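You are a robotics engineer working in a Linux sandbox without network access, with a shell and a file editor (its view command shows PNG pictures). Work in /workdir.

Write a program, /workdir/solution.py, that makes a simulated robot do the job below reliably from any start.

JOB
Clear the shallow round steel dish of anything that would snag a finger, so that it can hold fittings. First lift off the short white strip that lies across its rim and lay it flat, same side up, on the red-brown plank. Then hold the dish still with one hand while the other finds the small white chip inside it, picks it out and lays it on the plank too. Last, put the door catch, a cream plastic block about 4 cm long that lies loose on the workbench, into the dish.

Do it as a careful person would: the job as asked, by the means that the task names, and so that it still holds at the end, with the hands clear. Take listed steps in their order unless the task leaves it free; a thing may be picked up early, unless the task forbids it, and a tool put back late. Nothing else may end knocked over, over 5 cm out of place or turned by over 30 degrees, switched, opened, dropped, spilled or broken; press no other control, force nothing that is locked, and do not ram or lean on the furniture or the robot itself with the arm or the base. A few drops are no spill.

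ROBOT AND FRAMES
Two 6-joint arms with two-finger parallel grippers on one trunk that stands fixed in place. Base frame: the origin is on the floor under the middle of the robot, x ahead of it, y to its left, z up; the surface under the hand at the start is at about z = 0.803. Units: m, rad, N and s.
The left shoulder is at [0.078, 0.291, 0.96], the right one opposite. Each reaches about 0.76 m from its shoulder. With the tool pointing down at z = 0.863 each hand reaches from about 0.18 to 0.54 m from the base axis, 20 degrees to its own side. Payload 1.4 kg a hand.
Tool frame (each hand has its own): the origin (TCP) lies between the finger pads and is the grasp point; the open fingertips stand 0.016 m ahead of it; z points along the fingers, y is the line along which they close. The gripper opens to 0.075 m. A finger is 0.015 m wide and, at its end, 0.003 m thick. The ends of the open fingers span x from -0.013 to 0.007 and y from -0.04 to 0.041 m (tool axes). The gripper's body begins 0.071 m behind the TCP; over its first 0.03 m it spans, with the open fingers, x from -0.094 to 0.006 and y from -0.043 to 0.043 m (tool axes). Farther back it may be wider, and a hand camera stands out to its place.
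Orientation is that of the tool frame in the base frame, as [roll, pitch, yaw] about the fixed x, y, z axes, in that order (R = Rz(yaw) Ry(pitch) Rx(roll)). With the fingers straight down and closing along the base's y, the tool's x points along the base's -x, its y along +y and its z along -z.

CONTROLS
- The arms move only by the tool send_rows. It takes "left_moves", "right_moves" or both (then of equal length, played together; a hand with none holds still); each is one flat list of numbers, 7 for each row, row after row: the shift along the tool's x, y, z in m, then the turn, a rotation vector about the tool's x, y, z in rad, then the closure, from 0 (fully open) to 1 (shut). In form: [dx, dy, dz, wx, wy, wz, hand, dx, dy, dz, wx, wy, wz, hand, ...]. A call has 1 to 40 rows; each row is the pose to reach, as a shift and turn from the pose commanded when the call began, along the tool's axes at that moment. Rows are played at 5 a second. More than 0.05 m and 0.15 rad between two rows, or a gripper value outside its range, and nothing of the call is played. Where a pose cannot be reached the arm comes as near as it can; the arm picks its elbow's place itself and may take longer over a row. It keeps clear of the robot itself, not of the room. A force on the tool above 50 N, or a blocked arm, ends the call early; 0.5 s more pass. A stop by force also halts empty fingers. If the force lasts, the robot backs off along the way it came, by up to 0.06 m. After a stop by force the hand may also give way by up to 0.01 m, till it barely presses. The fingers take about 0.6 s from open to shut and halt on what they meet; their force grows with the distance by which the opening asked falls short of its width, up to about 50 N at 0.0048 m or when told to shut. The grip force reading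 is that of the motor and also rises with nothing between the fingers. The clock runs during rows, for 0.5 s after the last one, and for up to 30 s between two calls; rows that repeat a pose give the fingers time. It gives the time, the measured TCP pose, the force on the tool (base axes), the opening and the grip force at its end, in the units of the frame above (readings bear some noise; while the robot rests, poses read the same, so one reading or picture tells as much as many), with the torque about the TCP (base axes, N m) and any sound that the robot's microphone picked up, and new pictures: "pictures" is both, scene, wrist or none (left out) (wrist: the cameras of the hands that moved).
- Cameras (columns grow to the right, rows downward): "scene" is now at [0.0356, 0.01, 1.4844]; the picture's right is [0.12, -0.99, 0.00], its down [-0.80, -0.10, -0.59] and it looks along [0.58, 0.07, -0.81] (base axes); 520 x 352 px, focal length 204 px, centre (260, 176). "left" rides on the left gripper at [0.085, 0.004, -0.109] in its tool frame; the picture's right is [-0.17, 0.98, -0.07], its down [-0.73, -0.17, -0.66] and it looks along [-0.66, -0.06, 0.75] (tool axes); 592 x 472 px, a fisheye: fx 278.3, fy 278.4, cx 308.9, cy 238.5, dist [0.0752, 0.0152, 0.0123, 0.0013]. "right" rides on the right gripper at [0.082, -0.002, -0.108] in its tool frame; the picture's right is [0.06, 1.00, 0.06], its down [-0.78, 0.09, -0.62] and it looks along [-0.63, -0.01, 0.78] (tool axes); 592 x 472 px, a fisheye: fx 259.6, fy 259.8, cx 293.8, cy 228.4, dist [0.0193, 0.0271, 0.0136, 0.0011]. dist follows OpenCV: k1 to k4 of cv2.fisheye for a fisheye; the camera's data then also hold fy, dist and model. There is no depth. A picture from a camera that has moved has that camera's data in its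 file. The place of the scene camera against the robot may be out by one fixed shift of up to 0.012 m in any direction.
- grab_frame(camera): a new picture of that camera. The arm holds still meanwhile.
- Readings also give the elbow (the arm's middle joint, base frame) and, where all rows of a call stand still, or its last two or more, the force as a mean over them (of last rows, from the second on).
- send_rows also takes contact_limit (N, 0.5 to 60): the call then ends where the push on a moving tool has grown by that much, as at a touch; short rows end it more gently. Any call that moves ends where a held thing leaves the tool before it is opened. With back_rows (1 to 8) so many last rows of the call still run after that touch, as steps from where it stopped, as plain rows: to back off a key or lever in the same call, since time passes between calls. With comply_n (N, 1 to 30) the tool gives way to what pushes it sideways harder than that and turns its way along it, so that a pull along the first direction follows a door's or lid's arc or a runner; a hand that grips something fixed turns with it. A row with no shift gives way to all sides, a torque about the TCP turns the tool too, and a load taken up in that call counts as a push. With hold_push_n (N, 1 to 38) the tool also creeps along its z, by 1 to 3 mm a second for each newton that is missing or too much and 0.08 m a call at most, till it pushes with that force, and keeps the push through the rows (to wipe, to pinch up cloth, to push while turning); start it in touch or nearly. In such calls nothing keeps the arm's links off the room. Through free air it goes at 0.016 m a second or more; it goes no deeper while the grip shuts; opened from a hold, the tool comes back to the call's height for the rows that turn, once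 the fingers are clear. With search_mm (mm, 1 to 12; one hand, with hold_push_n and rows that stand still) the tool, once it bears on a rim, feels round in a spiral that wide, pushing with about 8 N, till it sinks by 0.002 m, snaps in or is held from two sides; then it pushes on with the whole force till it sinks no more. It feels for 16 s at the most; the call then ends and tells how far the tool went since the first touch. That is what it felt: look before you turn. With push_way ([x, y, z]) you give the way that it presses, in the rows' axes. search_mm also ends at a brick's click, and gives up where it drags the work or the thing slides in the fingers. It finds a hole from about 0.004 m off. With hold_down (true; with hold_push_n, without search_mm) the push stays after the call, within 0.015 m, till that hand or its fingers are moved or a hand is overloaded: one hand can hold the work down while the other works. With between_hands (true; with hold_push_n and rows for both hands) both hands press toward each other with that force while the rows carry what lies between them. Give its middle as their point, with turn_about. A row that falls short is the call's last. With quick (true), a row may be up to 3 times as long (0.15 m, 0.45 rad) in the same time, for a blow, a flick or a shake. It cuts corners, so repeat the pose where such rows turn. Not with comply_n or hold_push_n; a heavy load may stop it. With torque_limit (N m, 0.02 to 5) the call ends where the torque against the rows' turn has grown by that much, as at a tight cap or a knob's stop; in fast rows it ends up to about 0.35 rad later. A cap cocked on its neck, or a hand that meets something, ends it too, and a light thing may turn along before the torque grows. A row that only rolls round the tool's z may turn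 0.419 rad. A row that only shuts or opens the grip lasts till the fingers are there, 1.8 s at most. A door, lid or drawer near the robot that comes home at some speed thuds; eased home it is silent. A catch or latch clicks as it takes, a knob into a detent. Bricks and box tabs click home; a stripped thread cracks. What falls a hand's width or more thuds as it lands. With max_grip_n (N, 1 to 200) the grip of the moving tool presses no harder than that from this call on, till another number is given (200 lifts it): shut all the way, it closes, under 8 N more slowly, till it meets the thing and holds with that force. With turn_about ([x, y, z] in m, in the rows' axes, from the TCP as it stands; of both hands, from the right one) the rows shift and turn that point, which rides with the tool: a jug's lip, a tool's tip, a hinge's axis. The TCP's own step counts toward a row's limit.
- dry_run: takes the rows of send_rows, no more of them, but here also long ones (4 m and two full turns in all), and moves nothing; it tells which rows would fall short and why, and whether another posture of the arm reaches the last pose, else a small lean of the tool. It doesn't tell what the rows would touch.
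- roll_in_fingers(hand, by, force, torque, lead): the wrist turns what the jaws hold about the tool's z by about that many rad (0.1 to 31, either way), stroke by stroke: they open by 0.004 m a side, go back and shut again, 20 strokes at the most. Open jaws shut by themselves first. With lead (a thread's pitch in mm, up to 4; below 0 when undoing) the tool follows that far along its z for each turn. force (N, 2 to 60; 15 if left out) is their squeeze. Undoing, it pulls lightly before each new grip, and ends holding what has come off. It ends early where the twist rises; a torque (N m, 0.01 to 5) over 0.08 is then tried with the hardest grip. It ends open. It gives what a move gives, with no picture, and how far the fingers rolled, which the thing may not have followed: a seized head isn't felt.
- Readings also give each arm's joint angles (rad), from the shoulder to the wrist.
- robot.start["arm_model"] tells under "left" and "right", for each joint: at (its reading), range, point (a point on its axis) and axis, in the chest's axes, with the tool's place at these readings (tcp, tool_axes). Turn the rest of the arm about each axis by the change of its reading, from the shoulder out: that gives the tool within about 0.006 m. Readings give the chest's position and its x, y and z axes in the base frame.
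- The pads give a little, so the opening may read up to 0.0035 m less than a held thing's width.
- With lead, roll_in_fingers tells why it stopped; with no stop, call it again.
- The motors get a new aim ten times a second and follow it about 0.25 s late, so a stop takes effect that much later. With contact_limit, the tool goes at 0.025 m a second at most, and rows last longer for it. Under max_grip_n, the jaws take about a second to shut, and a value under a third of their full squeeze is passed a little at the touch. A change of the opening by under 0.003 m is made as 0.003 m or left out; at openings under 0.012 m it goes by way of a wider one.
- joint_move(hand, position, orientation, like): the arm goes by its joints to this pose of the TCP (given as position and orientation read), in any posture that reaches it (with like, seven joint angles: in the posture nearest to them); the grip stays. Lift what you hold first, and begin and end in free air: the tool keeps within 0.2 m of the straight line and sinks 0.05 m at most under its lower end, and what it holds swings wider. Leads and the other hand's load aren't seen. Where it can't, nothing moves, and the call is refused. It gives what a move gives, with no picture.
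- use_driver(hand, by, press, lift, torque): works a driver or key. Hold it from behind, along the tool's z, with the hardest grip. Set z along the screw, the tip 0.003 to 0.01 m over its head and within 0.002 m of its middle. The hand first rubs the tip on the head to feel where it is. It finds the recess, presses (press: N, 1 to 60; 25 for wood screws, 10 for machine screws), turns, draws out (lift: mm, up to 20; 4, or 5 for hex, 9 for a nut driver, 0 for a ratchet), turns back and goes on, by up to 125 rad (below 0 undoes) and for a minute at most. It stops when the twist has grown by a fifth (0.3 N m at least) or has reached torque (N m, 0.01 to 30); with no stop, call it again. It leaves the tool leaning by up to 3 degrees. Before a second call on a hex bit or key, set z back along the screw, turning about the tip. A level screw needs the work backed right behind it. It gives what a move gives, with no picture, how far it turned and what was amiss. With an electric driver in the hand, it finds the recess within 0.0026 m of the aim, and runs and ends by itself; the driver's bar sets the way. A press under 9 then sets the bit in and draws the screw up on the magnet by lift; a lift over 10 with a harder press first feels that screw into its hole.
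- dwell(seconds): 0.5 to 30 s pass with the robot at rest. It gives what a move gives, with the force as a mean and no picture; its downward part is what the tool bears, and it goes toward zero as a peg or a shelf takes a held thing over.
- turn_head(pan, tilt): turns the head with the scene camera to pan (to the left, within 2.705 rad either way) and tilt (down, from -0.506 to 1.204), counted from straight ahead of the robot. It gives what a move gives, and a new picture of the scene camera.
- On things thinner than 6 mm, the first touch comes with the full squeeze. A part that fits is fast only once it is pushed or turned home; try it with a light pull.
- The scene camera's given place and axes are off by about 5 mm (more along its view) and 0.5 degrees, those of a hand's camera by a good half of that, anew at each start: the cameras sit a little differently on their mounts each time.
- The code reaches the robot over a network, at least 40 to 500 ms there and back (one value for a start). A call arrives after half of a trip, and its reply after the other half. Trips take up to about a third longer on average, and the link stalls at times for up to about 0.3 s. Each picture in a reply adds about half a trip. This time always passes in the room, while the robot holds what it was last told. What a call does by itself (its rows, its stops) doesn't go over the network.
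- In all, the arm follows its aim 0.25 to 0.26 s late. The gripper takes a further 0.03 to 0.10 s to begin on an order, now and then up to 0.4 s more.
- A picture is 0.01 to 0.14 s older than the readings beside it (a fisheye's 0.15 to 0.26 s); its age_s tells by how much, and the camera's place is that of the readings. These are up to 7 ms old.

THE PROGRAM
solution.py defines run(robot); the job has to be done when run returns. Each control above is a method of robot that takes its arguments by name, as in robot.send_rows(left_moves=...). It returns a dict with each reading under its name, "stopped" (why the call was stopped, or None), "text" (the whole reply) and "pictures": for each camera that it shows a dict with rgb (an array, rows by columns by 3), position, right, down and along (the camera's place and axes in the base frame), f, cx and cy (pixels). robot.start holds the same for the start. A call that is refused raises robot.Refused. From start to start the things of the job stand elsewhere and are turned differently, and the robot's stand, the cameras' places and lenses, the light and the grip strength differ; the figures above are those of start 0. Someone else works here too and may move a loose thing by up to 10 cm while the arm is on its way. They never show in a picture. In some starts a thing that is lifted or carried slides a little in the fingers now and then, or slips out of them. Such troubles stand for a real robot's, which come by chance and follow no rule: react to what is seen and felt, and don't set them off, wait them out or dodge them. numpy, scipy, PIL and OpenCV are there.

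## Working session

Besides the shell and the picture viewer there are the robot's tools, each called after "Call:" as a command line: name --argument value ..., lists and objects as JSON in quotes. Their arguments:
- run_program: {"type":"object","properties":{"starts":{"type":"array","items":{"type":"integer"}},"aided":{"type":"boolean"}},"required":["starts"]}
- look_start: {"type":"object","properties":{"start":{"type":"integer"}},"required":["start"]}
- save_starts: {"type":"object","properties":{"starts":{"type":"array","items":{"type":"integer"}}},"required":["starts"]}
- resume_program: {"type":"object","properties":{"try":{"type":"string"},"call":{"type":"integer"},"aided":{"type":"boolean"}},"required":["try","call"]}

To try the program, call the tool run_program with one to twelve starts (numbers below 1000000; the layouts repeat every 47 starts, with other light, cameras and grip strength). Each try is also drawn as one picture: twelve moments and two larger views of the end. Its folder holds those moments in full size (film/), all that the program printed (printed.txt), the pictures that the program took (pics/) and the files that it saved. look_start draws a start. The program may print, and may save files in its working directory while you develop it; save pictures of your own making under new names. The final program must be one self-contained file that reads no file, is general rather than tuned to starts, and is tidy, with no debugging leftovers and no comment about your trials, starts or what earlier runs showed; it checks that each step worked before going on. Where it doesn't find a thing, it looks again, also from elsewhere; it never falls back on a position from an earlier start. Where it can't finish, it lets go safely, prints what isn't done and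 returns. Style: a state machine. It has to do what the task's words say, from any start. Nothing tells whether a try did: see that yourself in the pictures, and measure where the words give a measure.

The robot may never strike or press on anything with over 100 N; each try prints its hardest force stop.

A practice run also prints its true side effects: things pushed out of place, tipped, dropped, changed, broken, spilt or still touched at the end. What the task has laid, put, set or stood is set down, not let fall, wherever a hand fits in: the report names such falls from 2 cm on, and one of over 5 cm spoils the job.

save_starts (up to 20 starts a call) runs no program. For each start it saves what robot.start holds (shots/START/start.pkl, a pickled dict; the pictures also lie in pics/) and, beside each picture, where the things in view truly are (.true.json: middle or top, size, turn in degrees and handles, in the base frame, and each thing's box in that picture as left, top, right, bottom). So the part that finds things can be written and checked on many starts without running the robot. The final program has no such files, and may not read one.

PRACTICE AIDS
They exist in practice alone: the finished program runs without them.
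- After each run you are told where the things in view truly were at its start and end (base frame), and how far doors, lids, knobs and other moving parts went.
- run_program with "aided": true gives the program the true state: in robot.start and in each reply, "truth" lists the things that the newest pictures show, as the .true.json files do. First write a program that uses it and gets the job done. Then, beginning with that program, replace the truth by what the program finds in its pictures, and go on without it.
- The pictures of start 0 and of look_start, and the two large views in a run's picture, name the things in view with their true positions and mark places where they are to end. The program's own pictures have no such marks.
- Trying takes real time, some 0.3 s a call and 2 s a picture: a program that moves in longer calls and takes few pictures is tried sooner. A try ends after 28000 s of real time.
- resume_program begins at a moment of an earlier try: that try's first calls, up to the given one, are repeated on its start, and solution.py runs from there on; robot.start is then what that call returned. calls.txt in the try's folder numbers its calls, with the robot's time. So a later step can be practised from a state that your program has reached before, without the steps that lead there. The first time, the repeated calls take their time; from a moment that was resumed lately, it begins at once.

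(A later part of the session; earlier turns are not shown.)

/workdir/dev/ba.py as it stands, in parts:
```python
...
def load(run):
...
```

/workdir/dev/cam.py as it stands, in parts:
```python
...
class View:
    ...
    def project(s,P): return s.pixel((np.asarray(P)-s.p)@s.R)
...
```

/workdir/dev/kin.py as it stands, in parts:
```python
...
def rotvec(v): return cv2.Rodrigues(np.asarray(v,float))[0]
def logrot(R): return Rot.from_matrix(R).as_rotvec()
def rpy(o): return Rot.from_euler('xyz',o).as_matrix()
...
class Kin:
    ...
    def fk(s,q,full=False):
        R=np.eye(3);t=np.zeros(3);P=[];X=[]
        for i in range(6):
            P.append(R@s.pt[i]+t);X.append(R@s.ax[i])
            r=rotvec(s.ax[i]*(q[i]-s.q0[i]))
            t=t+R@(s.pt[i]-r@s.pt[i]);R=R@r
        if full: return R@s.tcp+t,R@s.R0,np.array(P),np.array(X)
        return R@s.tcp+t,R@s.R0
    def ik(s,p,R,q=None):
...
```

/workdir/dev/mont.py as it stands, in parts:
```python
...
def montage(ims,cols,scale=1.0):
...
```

View /workdir/view/a.png

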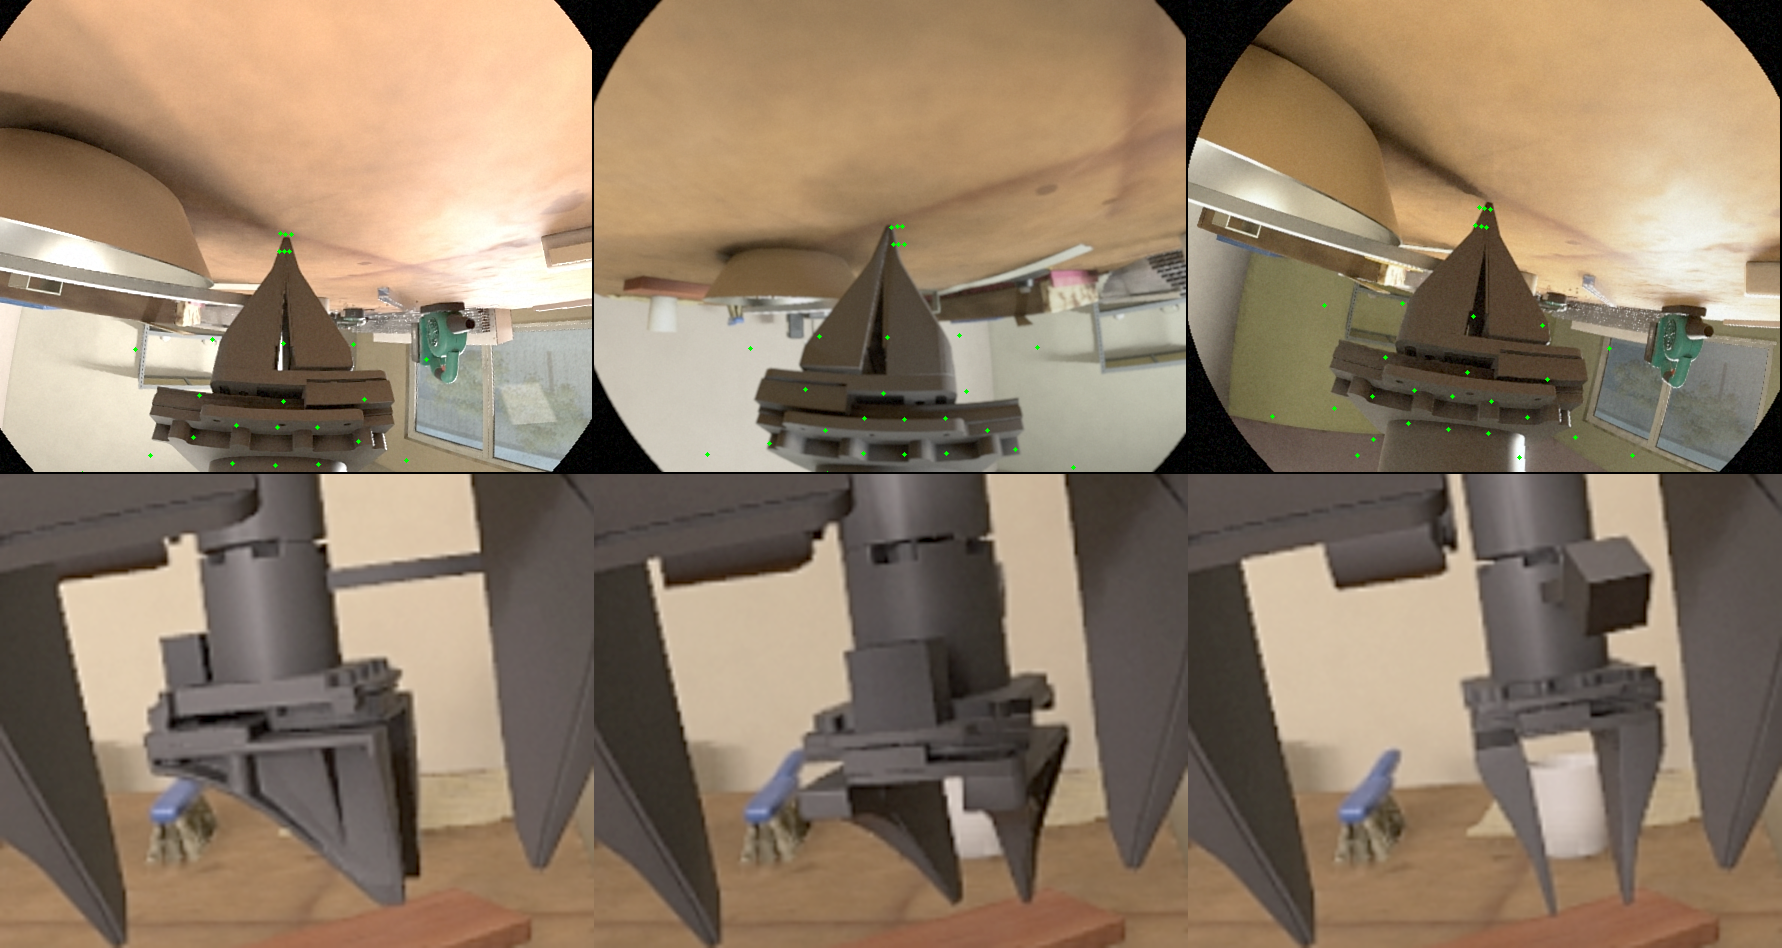

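View /workdir/runs/005_start1/film.png

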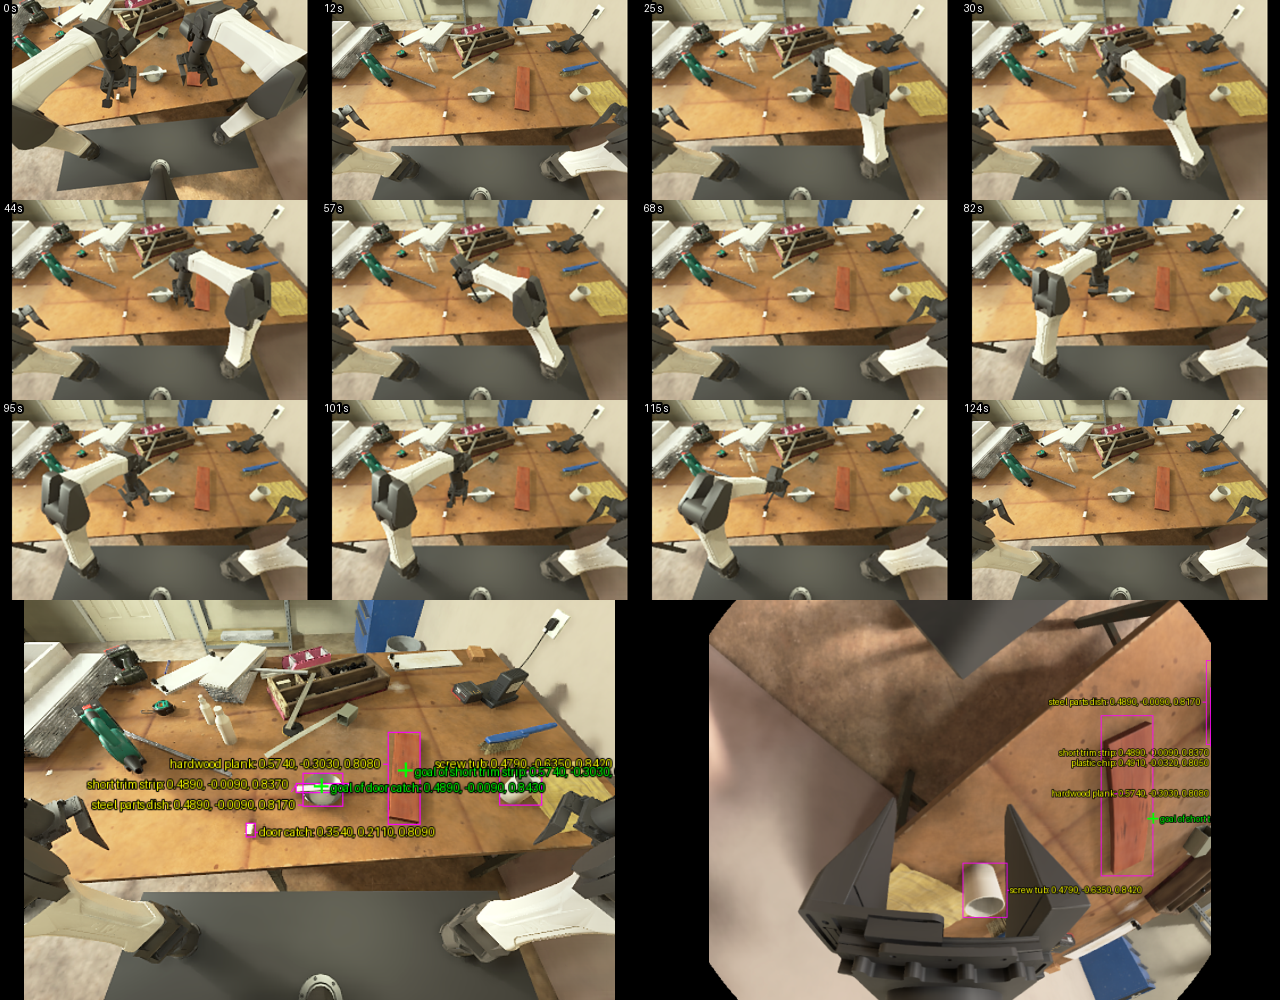

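```bash
cd /workdir && export OMP_NUM_THREADS=1 OPENBLAS_NUM_THREADS=1; cat > dev/t4.py <<'E'
from ba import *
O=np.array([0,0,.016]);U=np.array([.828,0,.561]);N=np.array([-.561,0,.828]);Y=np.array([0,1.,0])
res=0.00025
us=np.arange(0.015,-0.025,-res);ys=np.arange(-0.06,0.06+1e-9,res)
G=O+us[:,None,None]*U+ys[None,:,None]*Y
D=[]
for s in range(34):
    d=pickle.load(open(f'shots/{s}/start.pkl','rb'))
    for h in ('left','right'):
        v=View(d['pictures'][h]);R=rpy(d[h+'_orientation']);p=np.array(d[h+'_position'])
        v.p=R.T@(v.p-p);v.R=R.T@v.R;v.p0=v.p.copy()
        v.g=np.log(v.rgb[...,0].astype(np.float32)+20);D.append(v)
def samp(v,P):
    uv=v.project(P).astype(np.float32);return cv2.remap(v.g,uv[...,0],uv[...,1],cv2.INTER_CUBIC)
def feat(v):
    a=samp(v,G);lo=np.percentile(a,3);return np.clip((a-lo)/(np.median(a)-lo),0.2,0.8).astype(np.float32)
T=feat(D[10])
for it in range(5):
    for v in D:
        for k in range(2):
            a=np.pad(feat(v),40,mode='edge');sh=[]
            for c in (90,390):
                t=T[20:130,c-45:c+45]
                s=cv2.matchTemplate(a[20:210,c-45:c+45+80],t,cv2.TM_CCOEFF_NORMED)
                i,j=np.unravel_index(s.argmax(),s.shape);sh.append((i-40,j-40));v.s=s.max()
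            sh=np.array(sh)*res
            v.p=v.p+U*sh[:,0].mean()-Y*sh[:,1].mean()+N*(sh[1,1]-sh[0,1])/0.075*0.15
            v.tw=sh[1,0]-sh[0,0]
    m=np.mean([v.p-v.p0 for v in D if v.s>.7],0)
    for v in D: v.p=v.p-m
    T=np.median([feat(v) for v in D],0).astype(np.float32)
E=np.array([v.p-v.p0 for v in D if v.s>.7])*1e3
print(len(E),(E@np.array([U,Y,N]).T).std(0),np.std([v.tw for v in D if v.s>.7])*1e3)
M=np.median([np.exp(samp(v,G))/np.median(np.exp(samp(v,G))) for v in D],0);M=(M+M[:,::-1])/2
from scipy.ndimage import map_coordinates
for r in range(len(us)):
    row=M[r,240:];k=np.where(row<0.68)[0]
    if len(k) and (r%8==0 or us[r]>0.0): print('u %.2f  y %.2f %.2f'%(us[r]*1e3,ys[240+k[0]]*1e3-37.45,ys[240+k[-1]]*1e3-37.45))
ims=[np.uint8(np.clip(M*200,0,255))]
# inner face and front face
xs=np.arange(0.02,-0.1,-res);zs=np.arange(0.025,-0.075,-res)
P=np.stack(np.broadcast_arrays(xs[None],0.0375,zs[:,None]),-1)
A=np.median([np.exp(samp(v,P*[1,s,1]))/np.median(np.exp(samp(v,G))) for v in D for s in (1,-1)],0)
P=np.stack(np.broadcast_arrays(0.006,0.0375+np.arange(-0.02,0.04,res)[None],zs[:,None]),-1)
B=np.median([np.exp(samp(v,P*[1,s,1]))/np.median(np.exp(samp(v,G))) for v in D for s in (1,-1)],0)
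for a in (A,B):
    a=np.uint8(np.clip(a*250,0,255));a[20::40,::3]=255;a[::3,::40]=255;ims.append(a)
cv2.imwrite('view/a.png',montage(ims,3,1.3))
E
python3 dev/t4.py
cat >> dev/fit1.py <<'E'
  pts=[]
  for v,e in zip(W,r):
    p,R,P,X=K[v.name].fk(v.q,True);cp=p+R@v.cp
    Jm=np.vstack([np.cross(X,cp-P).T,X.T]);dq=-np.linalg.solve(Jm,np.r_[e[:3]*.0005,e[3:]*.002])
    a=s.x[4:22] if v.name=='left' else s.x[22:40]
    pts.append(np.r_[v.g,np.degrees(dq+a[6:12]*v.g),v.q,v.i])
  ALL=globals().setdefault('ALL',[]);ALL.append(np.array(pts))
ims=[]
for row in range(2):
 for j in range(6):
  im=np.full((240,300,3),255,np.uint8);im[120]=0;im[:,0]=0
  f=(lambda a:a[:,j]) if row==0 else (lambda a:np.r_[0,np.diff(a[:,12+j])])
  sc=max(np.abs(f(a)).max() for a in ALL)+1e-6
  for a,col in zip(ALL,[(255,0,0),(0,150,0),(0,0,255),(0,150,200),(150,0,150)]):
    for x,y in zip(f(a),a[:,6+j]-a[:,6+j].mean()): cv2.circle(im,(int(150+x/sc*145),int(120-y*120)),2,col,-1)
  cv2.putText(im,'j%d %.2f'%(j+1,sc),(5,15),0,.5,(0,0,0));ims.append(im)
cv2.imwrite('view/b.png',montage(ims,6))
E
python3 dev/fit1.py runs/004_start0 runs/005_start{1,4,10,23} >/dev/null
```

```text
60 [2.3 2.5 5.9] 1.92343009577508
u 4.00  y 2.55 2.80
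u 3.75  y 2.05 3.80
u 3.50  y 1.80 4.30
u 3.25  y 1.80 4.55
u 3.00  y 1.55 4.80
u 2.75  y 1.55 5.05
u 2.50  y 1.30 5.30
u 2.25  y 1.30 5.55
u 2.00  y 1.55 5.80
u 1.75  y 1.55 5.80
u 1.50  y 1.55 6.05
u 1.25  y 1.55 6.30
u 1.00  y 1.55 6.55
u 0.75  y 1.30 6.55
u 0.50  y 1.30 6.80
u 0.25  y 1.30 7.05
u -1.00  y 1.05 8.05
u -3.00  y 0.80 9.55
u -5.00  y 0.80 11.05
u -7.00  y 0.80 12.80
u -9.00  y 0.80 14.30
u -11.00  y 1.05 16.05
u -13.00  y 1.05 18.05
u -15.00  y 1.05 20.05
u -17.00  y 1.30 22.30
u -19.00  y 1.30 22.55
u -21.00  y 1.55 22.55
u -23.00  y 1.55 22.55
```

View /workdir/view/a.png

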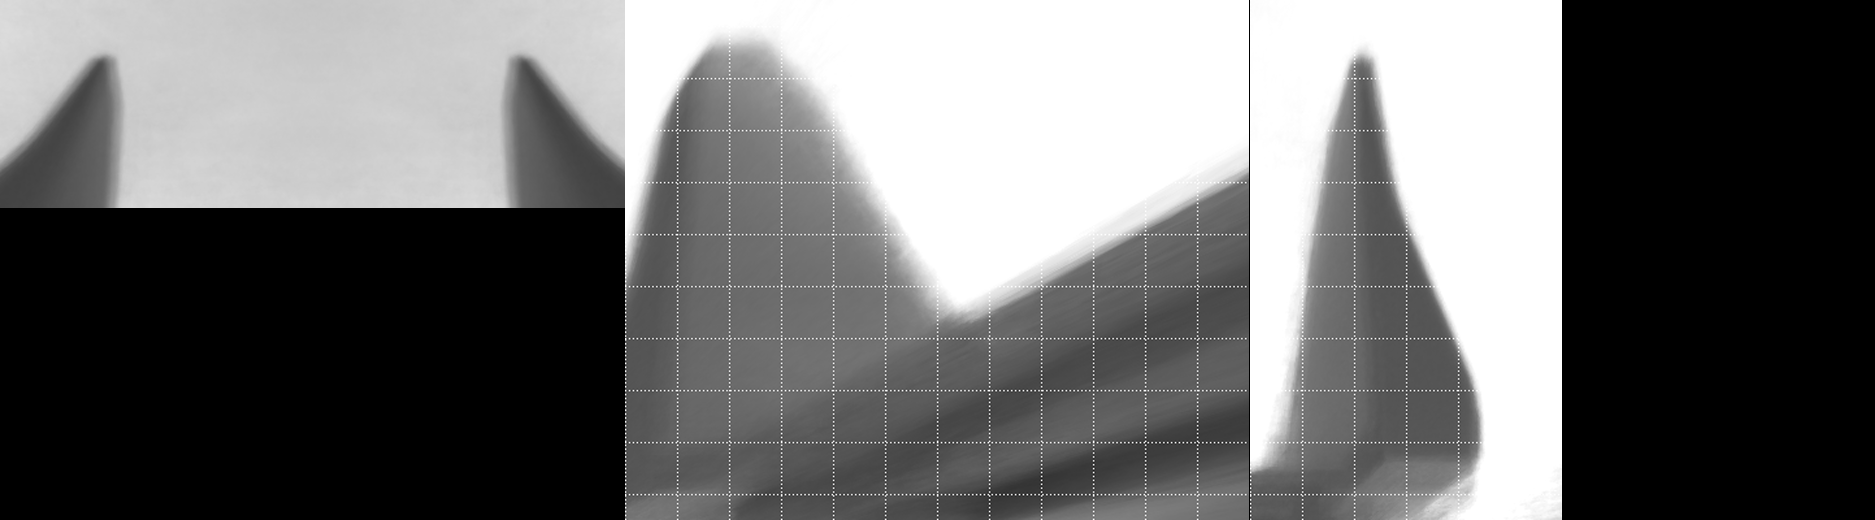

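View /workdir/view/b.png

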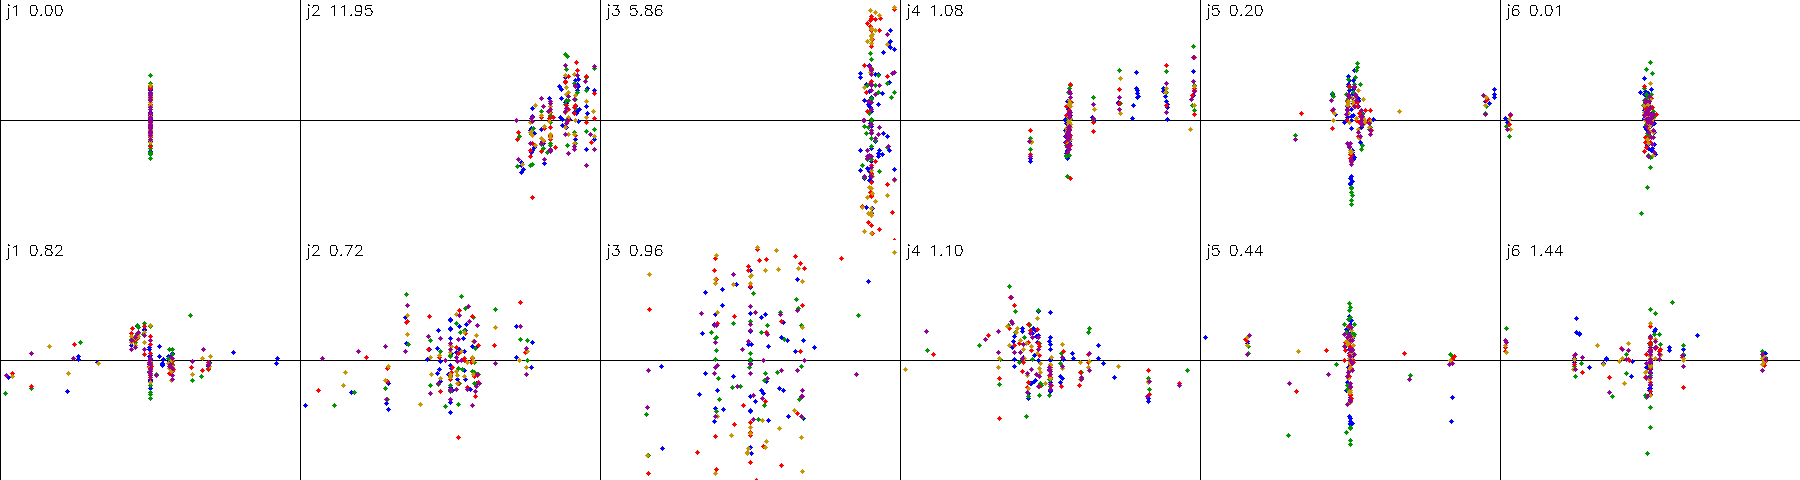

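```bash
cd /workdir && export OMP_NUM_THREADS=1 OPENBLAS_NUM_THREADS=1; cat > dev/t5.py <<'E'
from ba import *
for run in ['runs/004_start0']+[f'runs/005_start{s}' for s in (1,4,10,23)]:
  L=pickle.load(open(run+'/log.pkl','rb'))
  for h in ('left','right'):
    K=Kin(L[0][2],h);E=[];Dq=[];prev=None;N=[]
    for n,k,r in L:
        if 'cmd' not in r or r['cmd'][0]!=h: continue
        q=np.array(r[h+'_joint angles'])[J];qc,e=K.ik(r['cmd'][1],r['cmd'][2],q)
        qq,_=K.ik(np.array(r[h+'_position']),rpy(r[h+'_orientation']),q);N.append(qq-q)
        if r['stopped']: break
        if prev is not None and r['cmd'][1][2]>0.85: E.append(q-qc);Dq.append(q-prev)
        prev=q
    E=np.array(E)*1e3;Dq=np.array(Dq)
    up=np.array([np.median(E[Dq[:,j]>.02,j]) for j in range(6)]);dn=np.array([np.median(E[Dq[:,j]<-.02,j]) for j in range(6)])
    print(run[-7:],h[0],'half',(dn-up)/2,'mid',(dn+up)/2,'sd',np.array([np.std(E[Dq[:,j]>.02,j]) for j in range(6)]))
print(np.mean(N,0)*1e3,np.std(N,0)*1e3)
E
python3 dev/t5.py
```

```text
_start0 l half [ 3.1 10.7  7.2  4.4  5.4  6.2] mid [-3.  13.3 -8.5  2.8 -6.5 -1.5] sd [2.3 3.6 5.5 2.3 0.  2.5]
_start0 r half [2.2 9.9 4.2 4.6 5.9 3.9] mid [ 0.7 -0.1  1.5 -0.9  1.2  0.3] sd [2.  2.5 3.6 3.4 0.  3. ]
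_start1 l half [ 3.  10.7  6.2  5.4  6.2  4.8] mid [-0.6  0.6  1.9  1.4  2.3 -2.9] sd [3.5 5.9 5.1 7.1 0.  4.9]
_start1 r half [ 3.8 10.6  6.5  4.8  6.6  6.8] mid [ 0.4  2.1 -2.6  3.1  0.4 -1.6] sd [1.3 4.7 7.3 5.  0.7 3.4]
_start4 l half [ 1.5 11.1  8.   5.3  3.2  3.4] mid [ 0.3  0.7  1.7  0.5  2.4 -0. ] sd [2.  3.3 4.5 4.4 1.  2.7]
_start4 r half [ 2.9 12.2  6.6  3.5  5.6  4.3] mid [ 0.4 -0.3  2.9 -1.6 -1.  -0.7] sd [1.9 3.9 6.3 3.5 1.8 1.8]
start10 l half [2.4 9.7 7.2 4.9 7.4 5.3] mid [ 0.6  1.2 -1.8  2.3  0.6  1. ] sd [2.6 4.8 5.6 5.3 2.  2.7]
start10 r half [3.2 9.1 6.3 3.7 7.4 3.2] mid [-0.2 -0.6  1.7 -0.9 -1.4  0.2] sd [3.2 5.4 6.7 3.7 0.  3.2]
start23 l half [3.4 9.7 6.4 4.8 7.8 6.1] mid [ 1.3  0.6  3.4 -2.2  2.6  0.8] sd [2.1 4.8 5.4 5.2 1.5 3. ]
start23 r half [ 1.9 11.9  6.1  2.5  4.3  5.7] mid [1.5 1.4 0.  0.6 0.2 0.2] sd [2.2 3.3 7.  3.7 0.2 2.6]
[ 0.3 -0.1 -0.5  0.4  0.3  0.2] [0.7 0.7 1.4 1.  0.7 0.8]
```

```bash
cd /workdir && export OMP_NUM_THREADS=1 OPENBLAS_NUM_THREADS=1; cat > dev/t6.py <<'E'
from ba import *
dl=np.array([2.7,10.5,6.5,4.4,6,5])*1e-3
for run in [f'runs/005_start{s}' for s in (1,4,10,23)]:
  L=pickle.load(open(run+'/log.pkl','rb'))
  for h in ('left','right'):
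    out=[]
    for mode in (0,1):
        K=Kin(L[0][2],h);last=L[0][2];p=np.array(last[h+'_position']);R=rpy(last[h+'_orientation']);E=[]
        qs,_=K.ik(p,R)
        for n,k,r in L:
            if h+'_moves' in k:
                A=R if mode==0 else rpy(last[h+'_orientation'])
                for row in np.reshape(k[h+'_moves'],(-1,7)):
                    pp=p+A@row[:3];RR=rotvec(A@row[3:6])@R
                    qc,_=K.ik(pp,RR,qs);qs=np.clip(qs,qc-dl,qc+dl)
                p,R=pp,RR
                ps,Rs=K.fk(qs)
                if p[2]>.85:E.append(np.r_[(np.array(r[h+'_position'])-ps)*1e3,np.degrees(logrot(rpy(r[h+'_orientation'])@Rs.T))*10])
            if 'left_position' in r: last=r
        out.append(np.std(E,0))
    print(run[-7:],h[0],*out)
E
python3 dev/t6.py
```

```text
_start1 l [1.4 1.4 1.5 3.3 2.1 2.1] [1.4 1.2 1.7 6.8 5.5 5. ]
_start1 r [1.2 1.2 1.7 2.4 2.1 1.9] [1.7 1.3 3.2 9.3 7.7 5. ]
_start4 l [0.6 0.7 1.2 1.9 2.2 1.5] [1.1 1.3 1.3 8.9 8.  5.7]
_start4 r [0.6 1.2 1.1 2.8 2.  1.2] [1.  1.  2.  7.1 7.  5. ]
start10 l [0.9 1.2 0.9 2.7 2.1 1.4] [1.1 1.3 1.8 6.9 7.1 5.3]
start10 r [1.  1.3 1.1 2.2 2.2 1.5] [1.6 1.2 2.2 8.  5.5 3.8]
start23 l [0.9 0.8 0.9 2.4 2.1 1.6] [1.4 0.8 1.8 8.3 7.9 5.4]
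start23 r [0.7 1.5 1.2 3.4 2.3 1.4] [1.1 1.4 2.5 7.2 7.  4.4]
```

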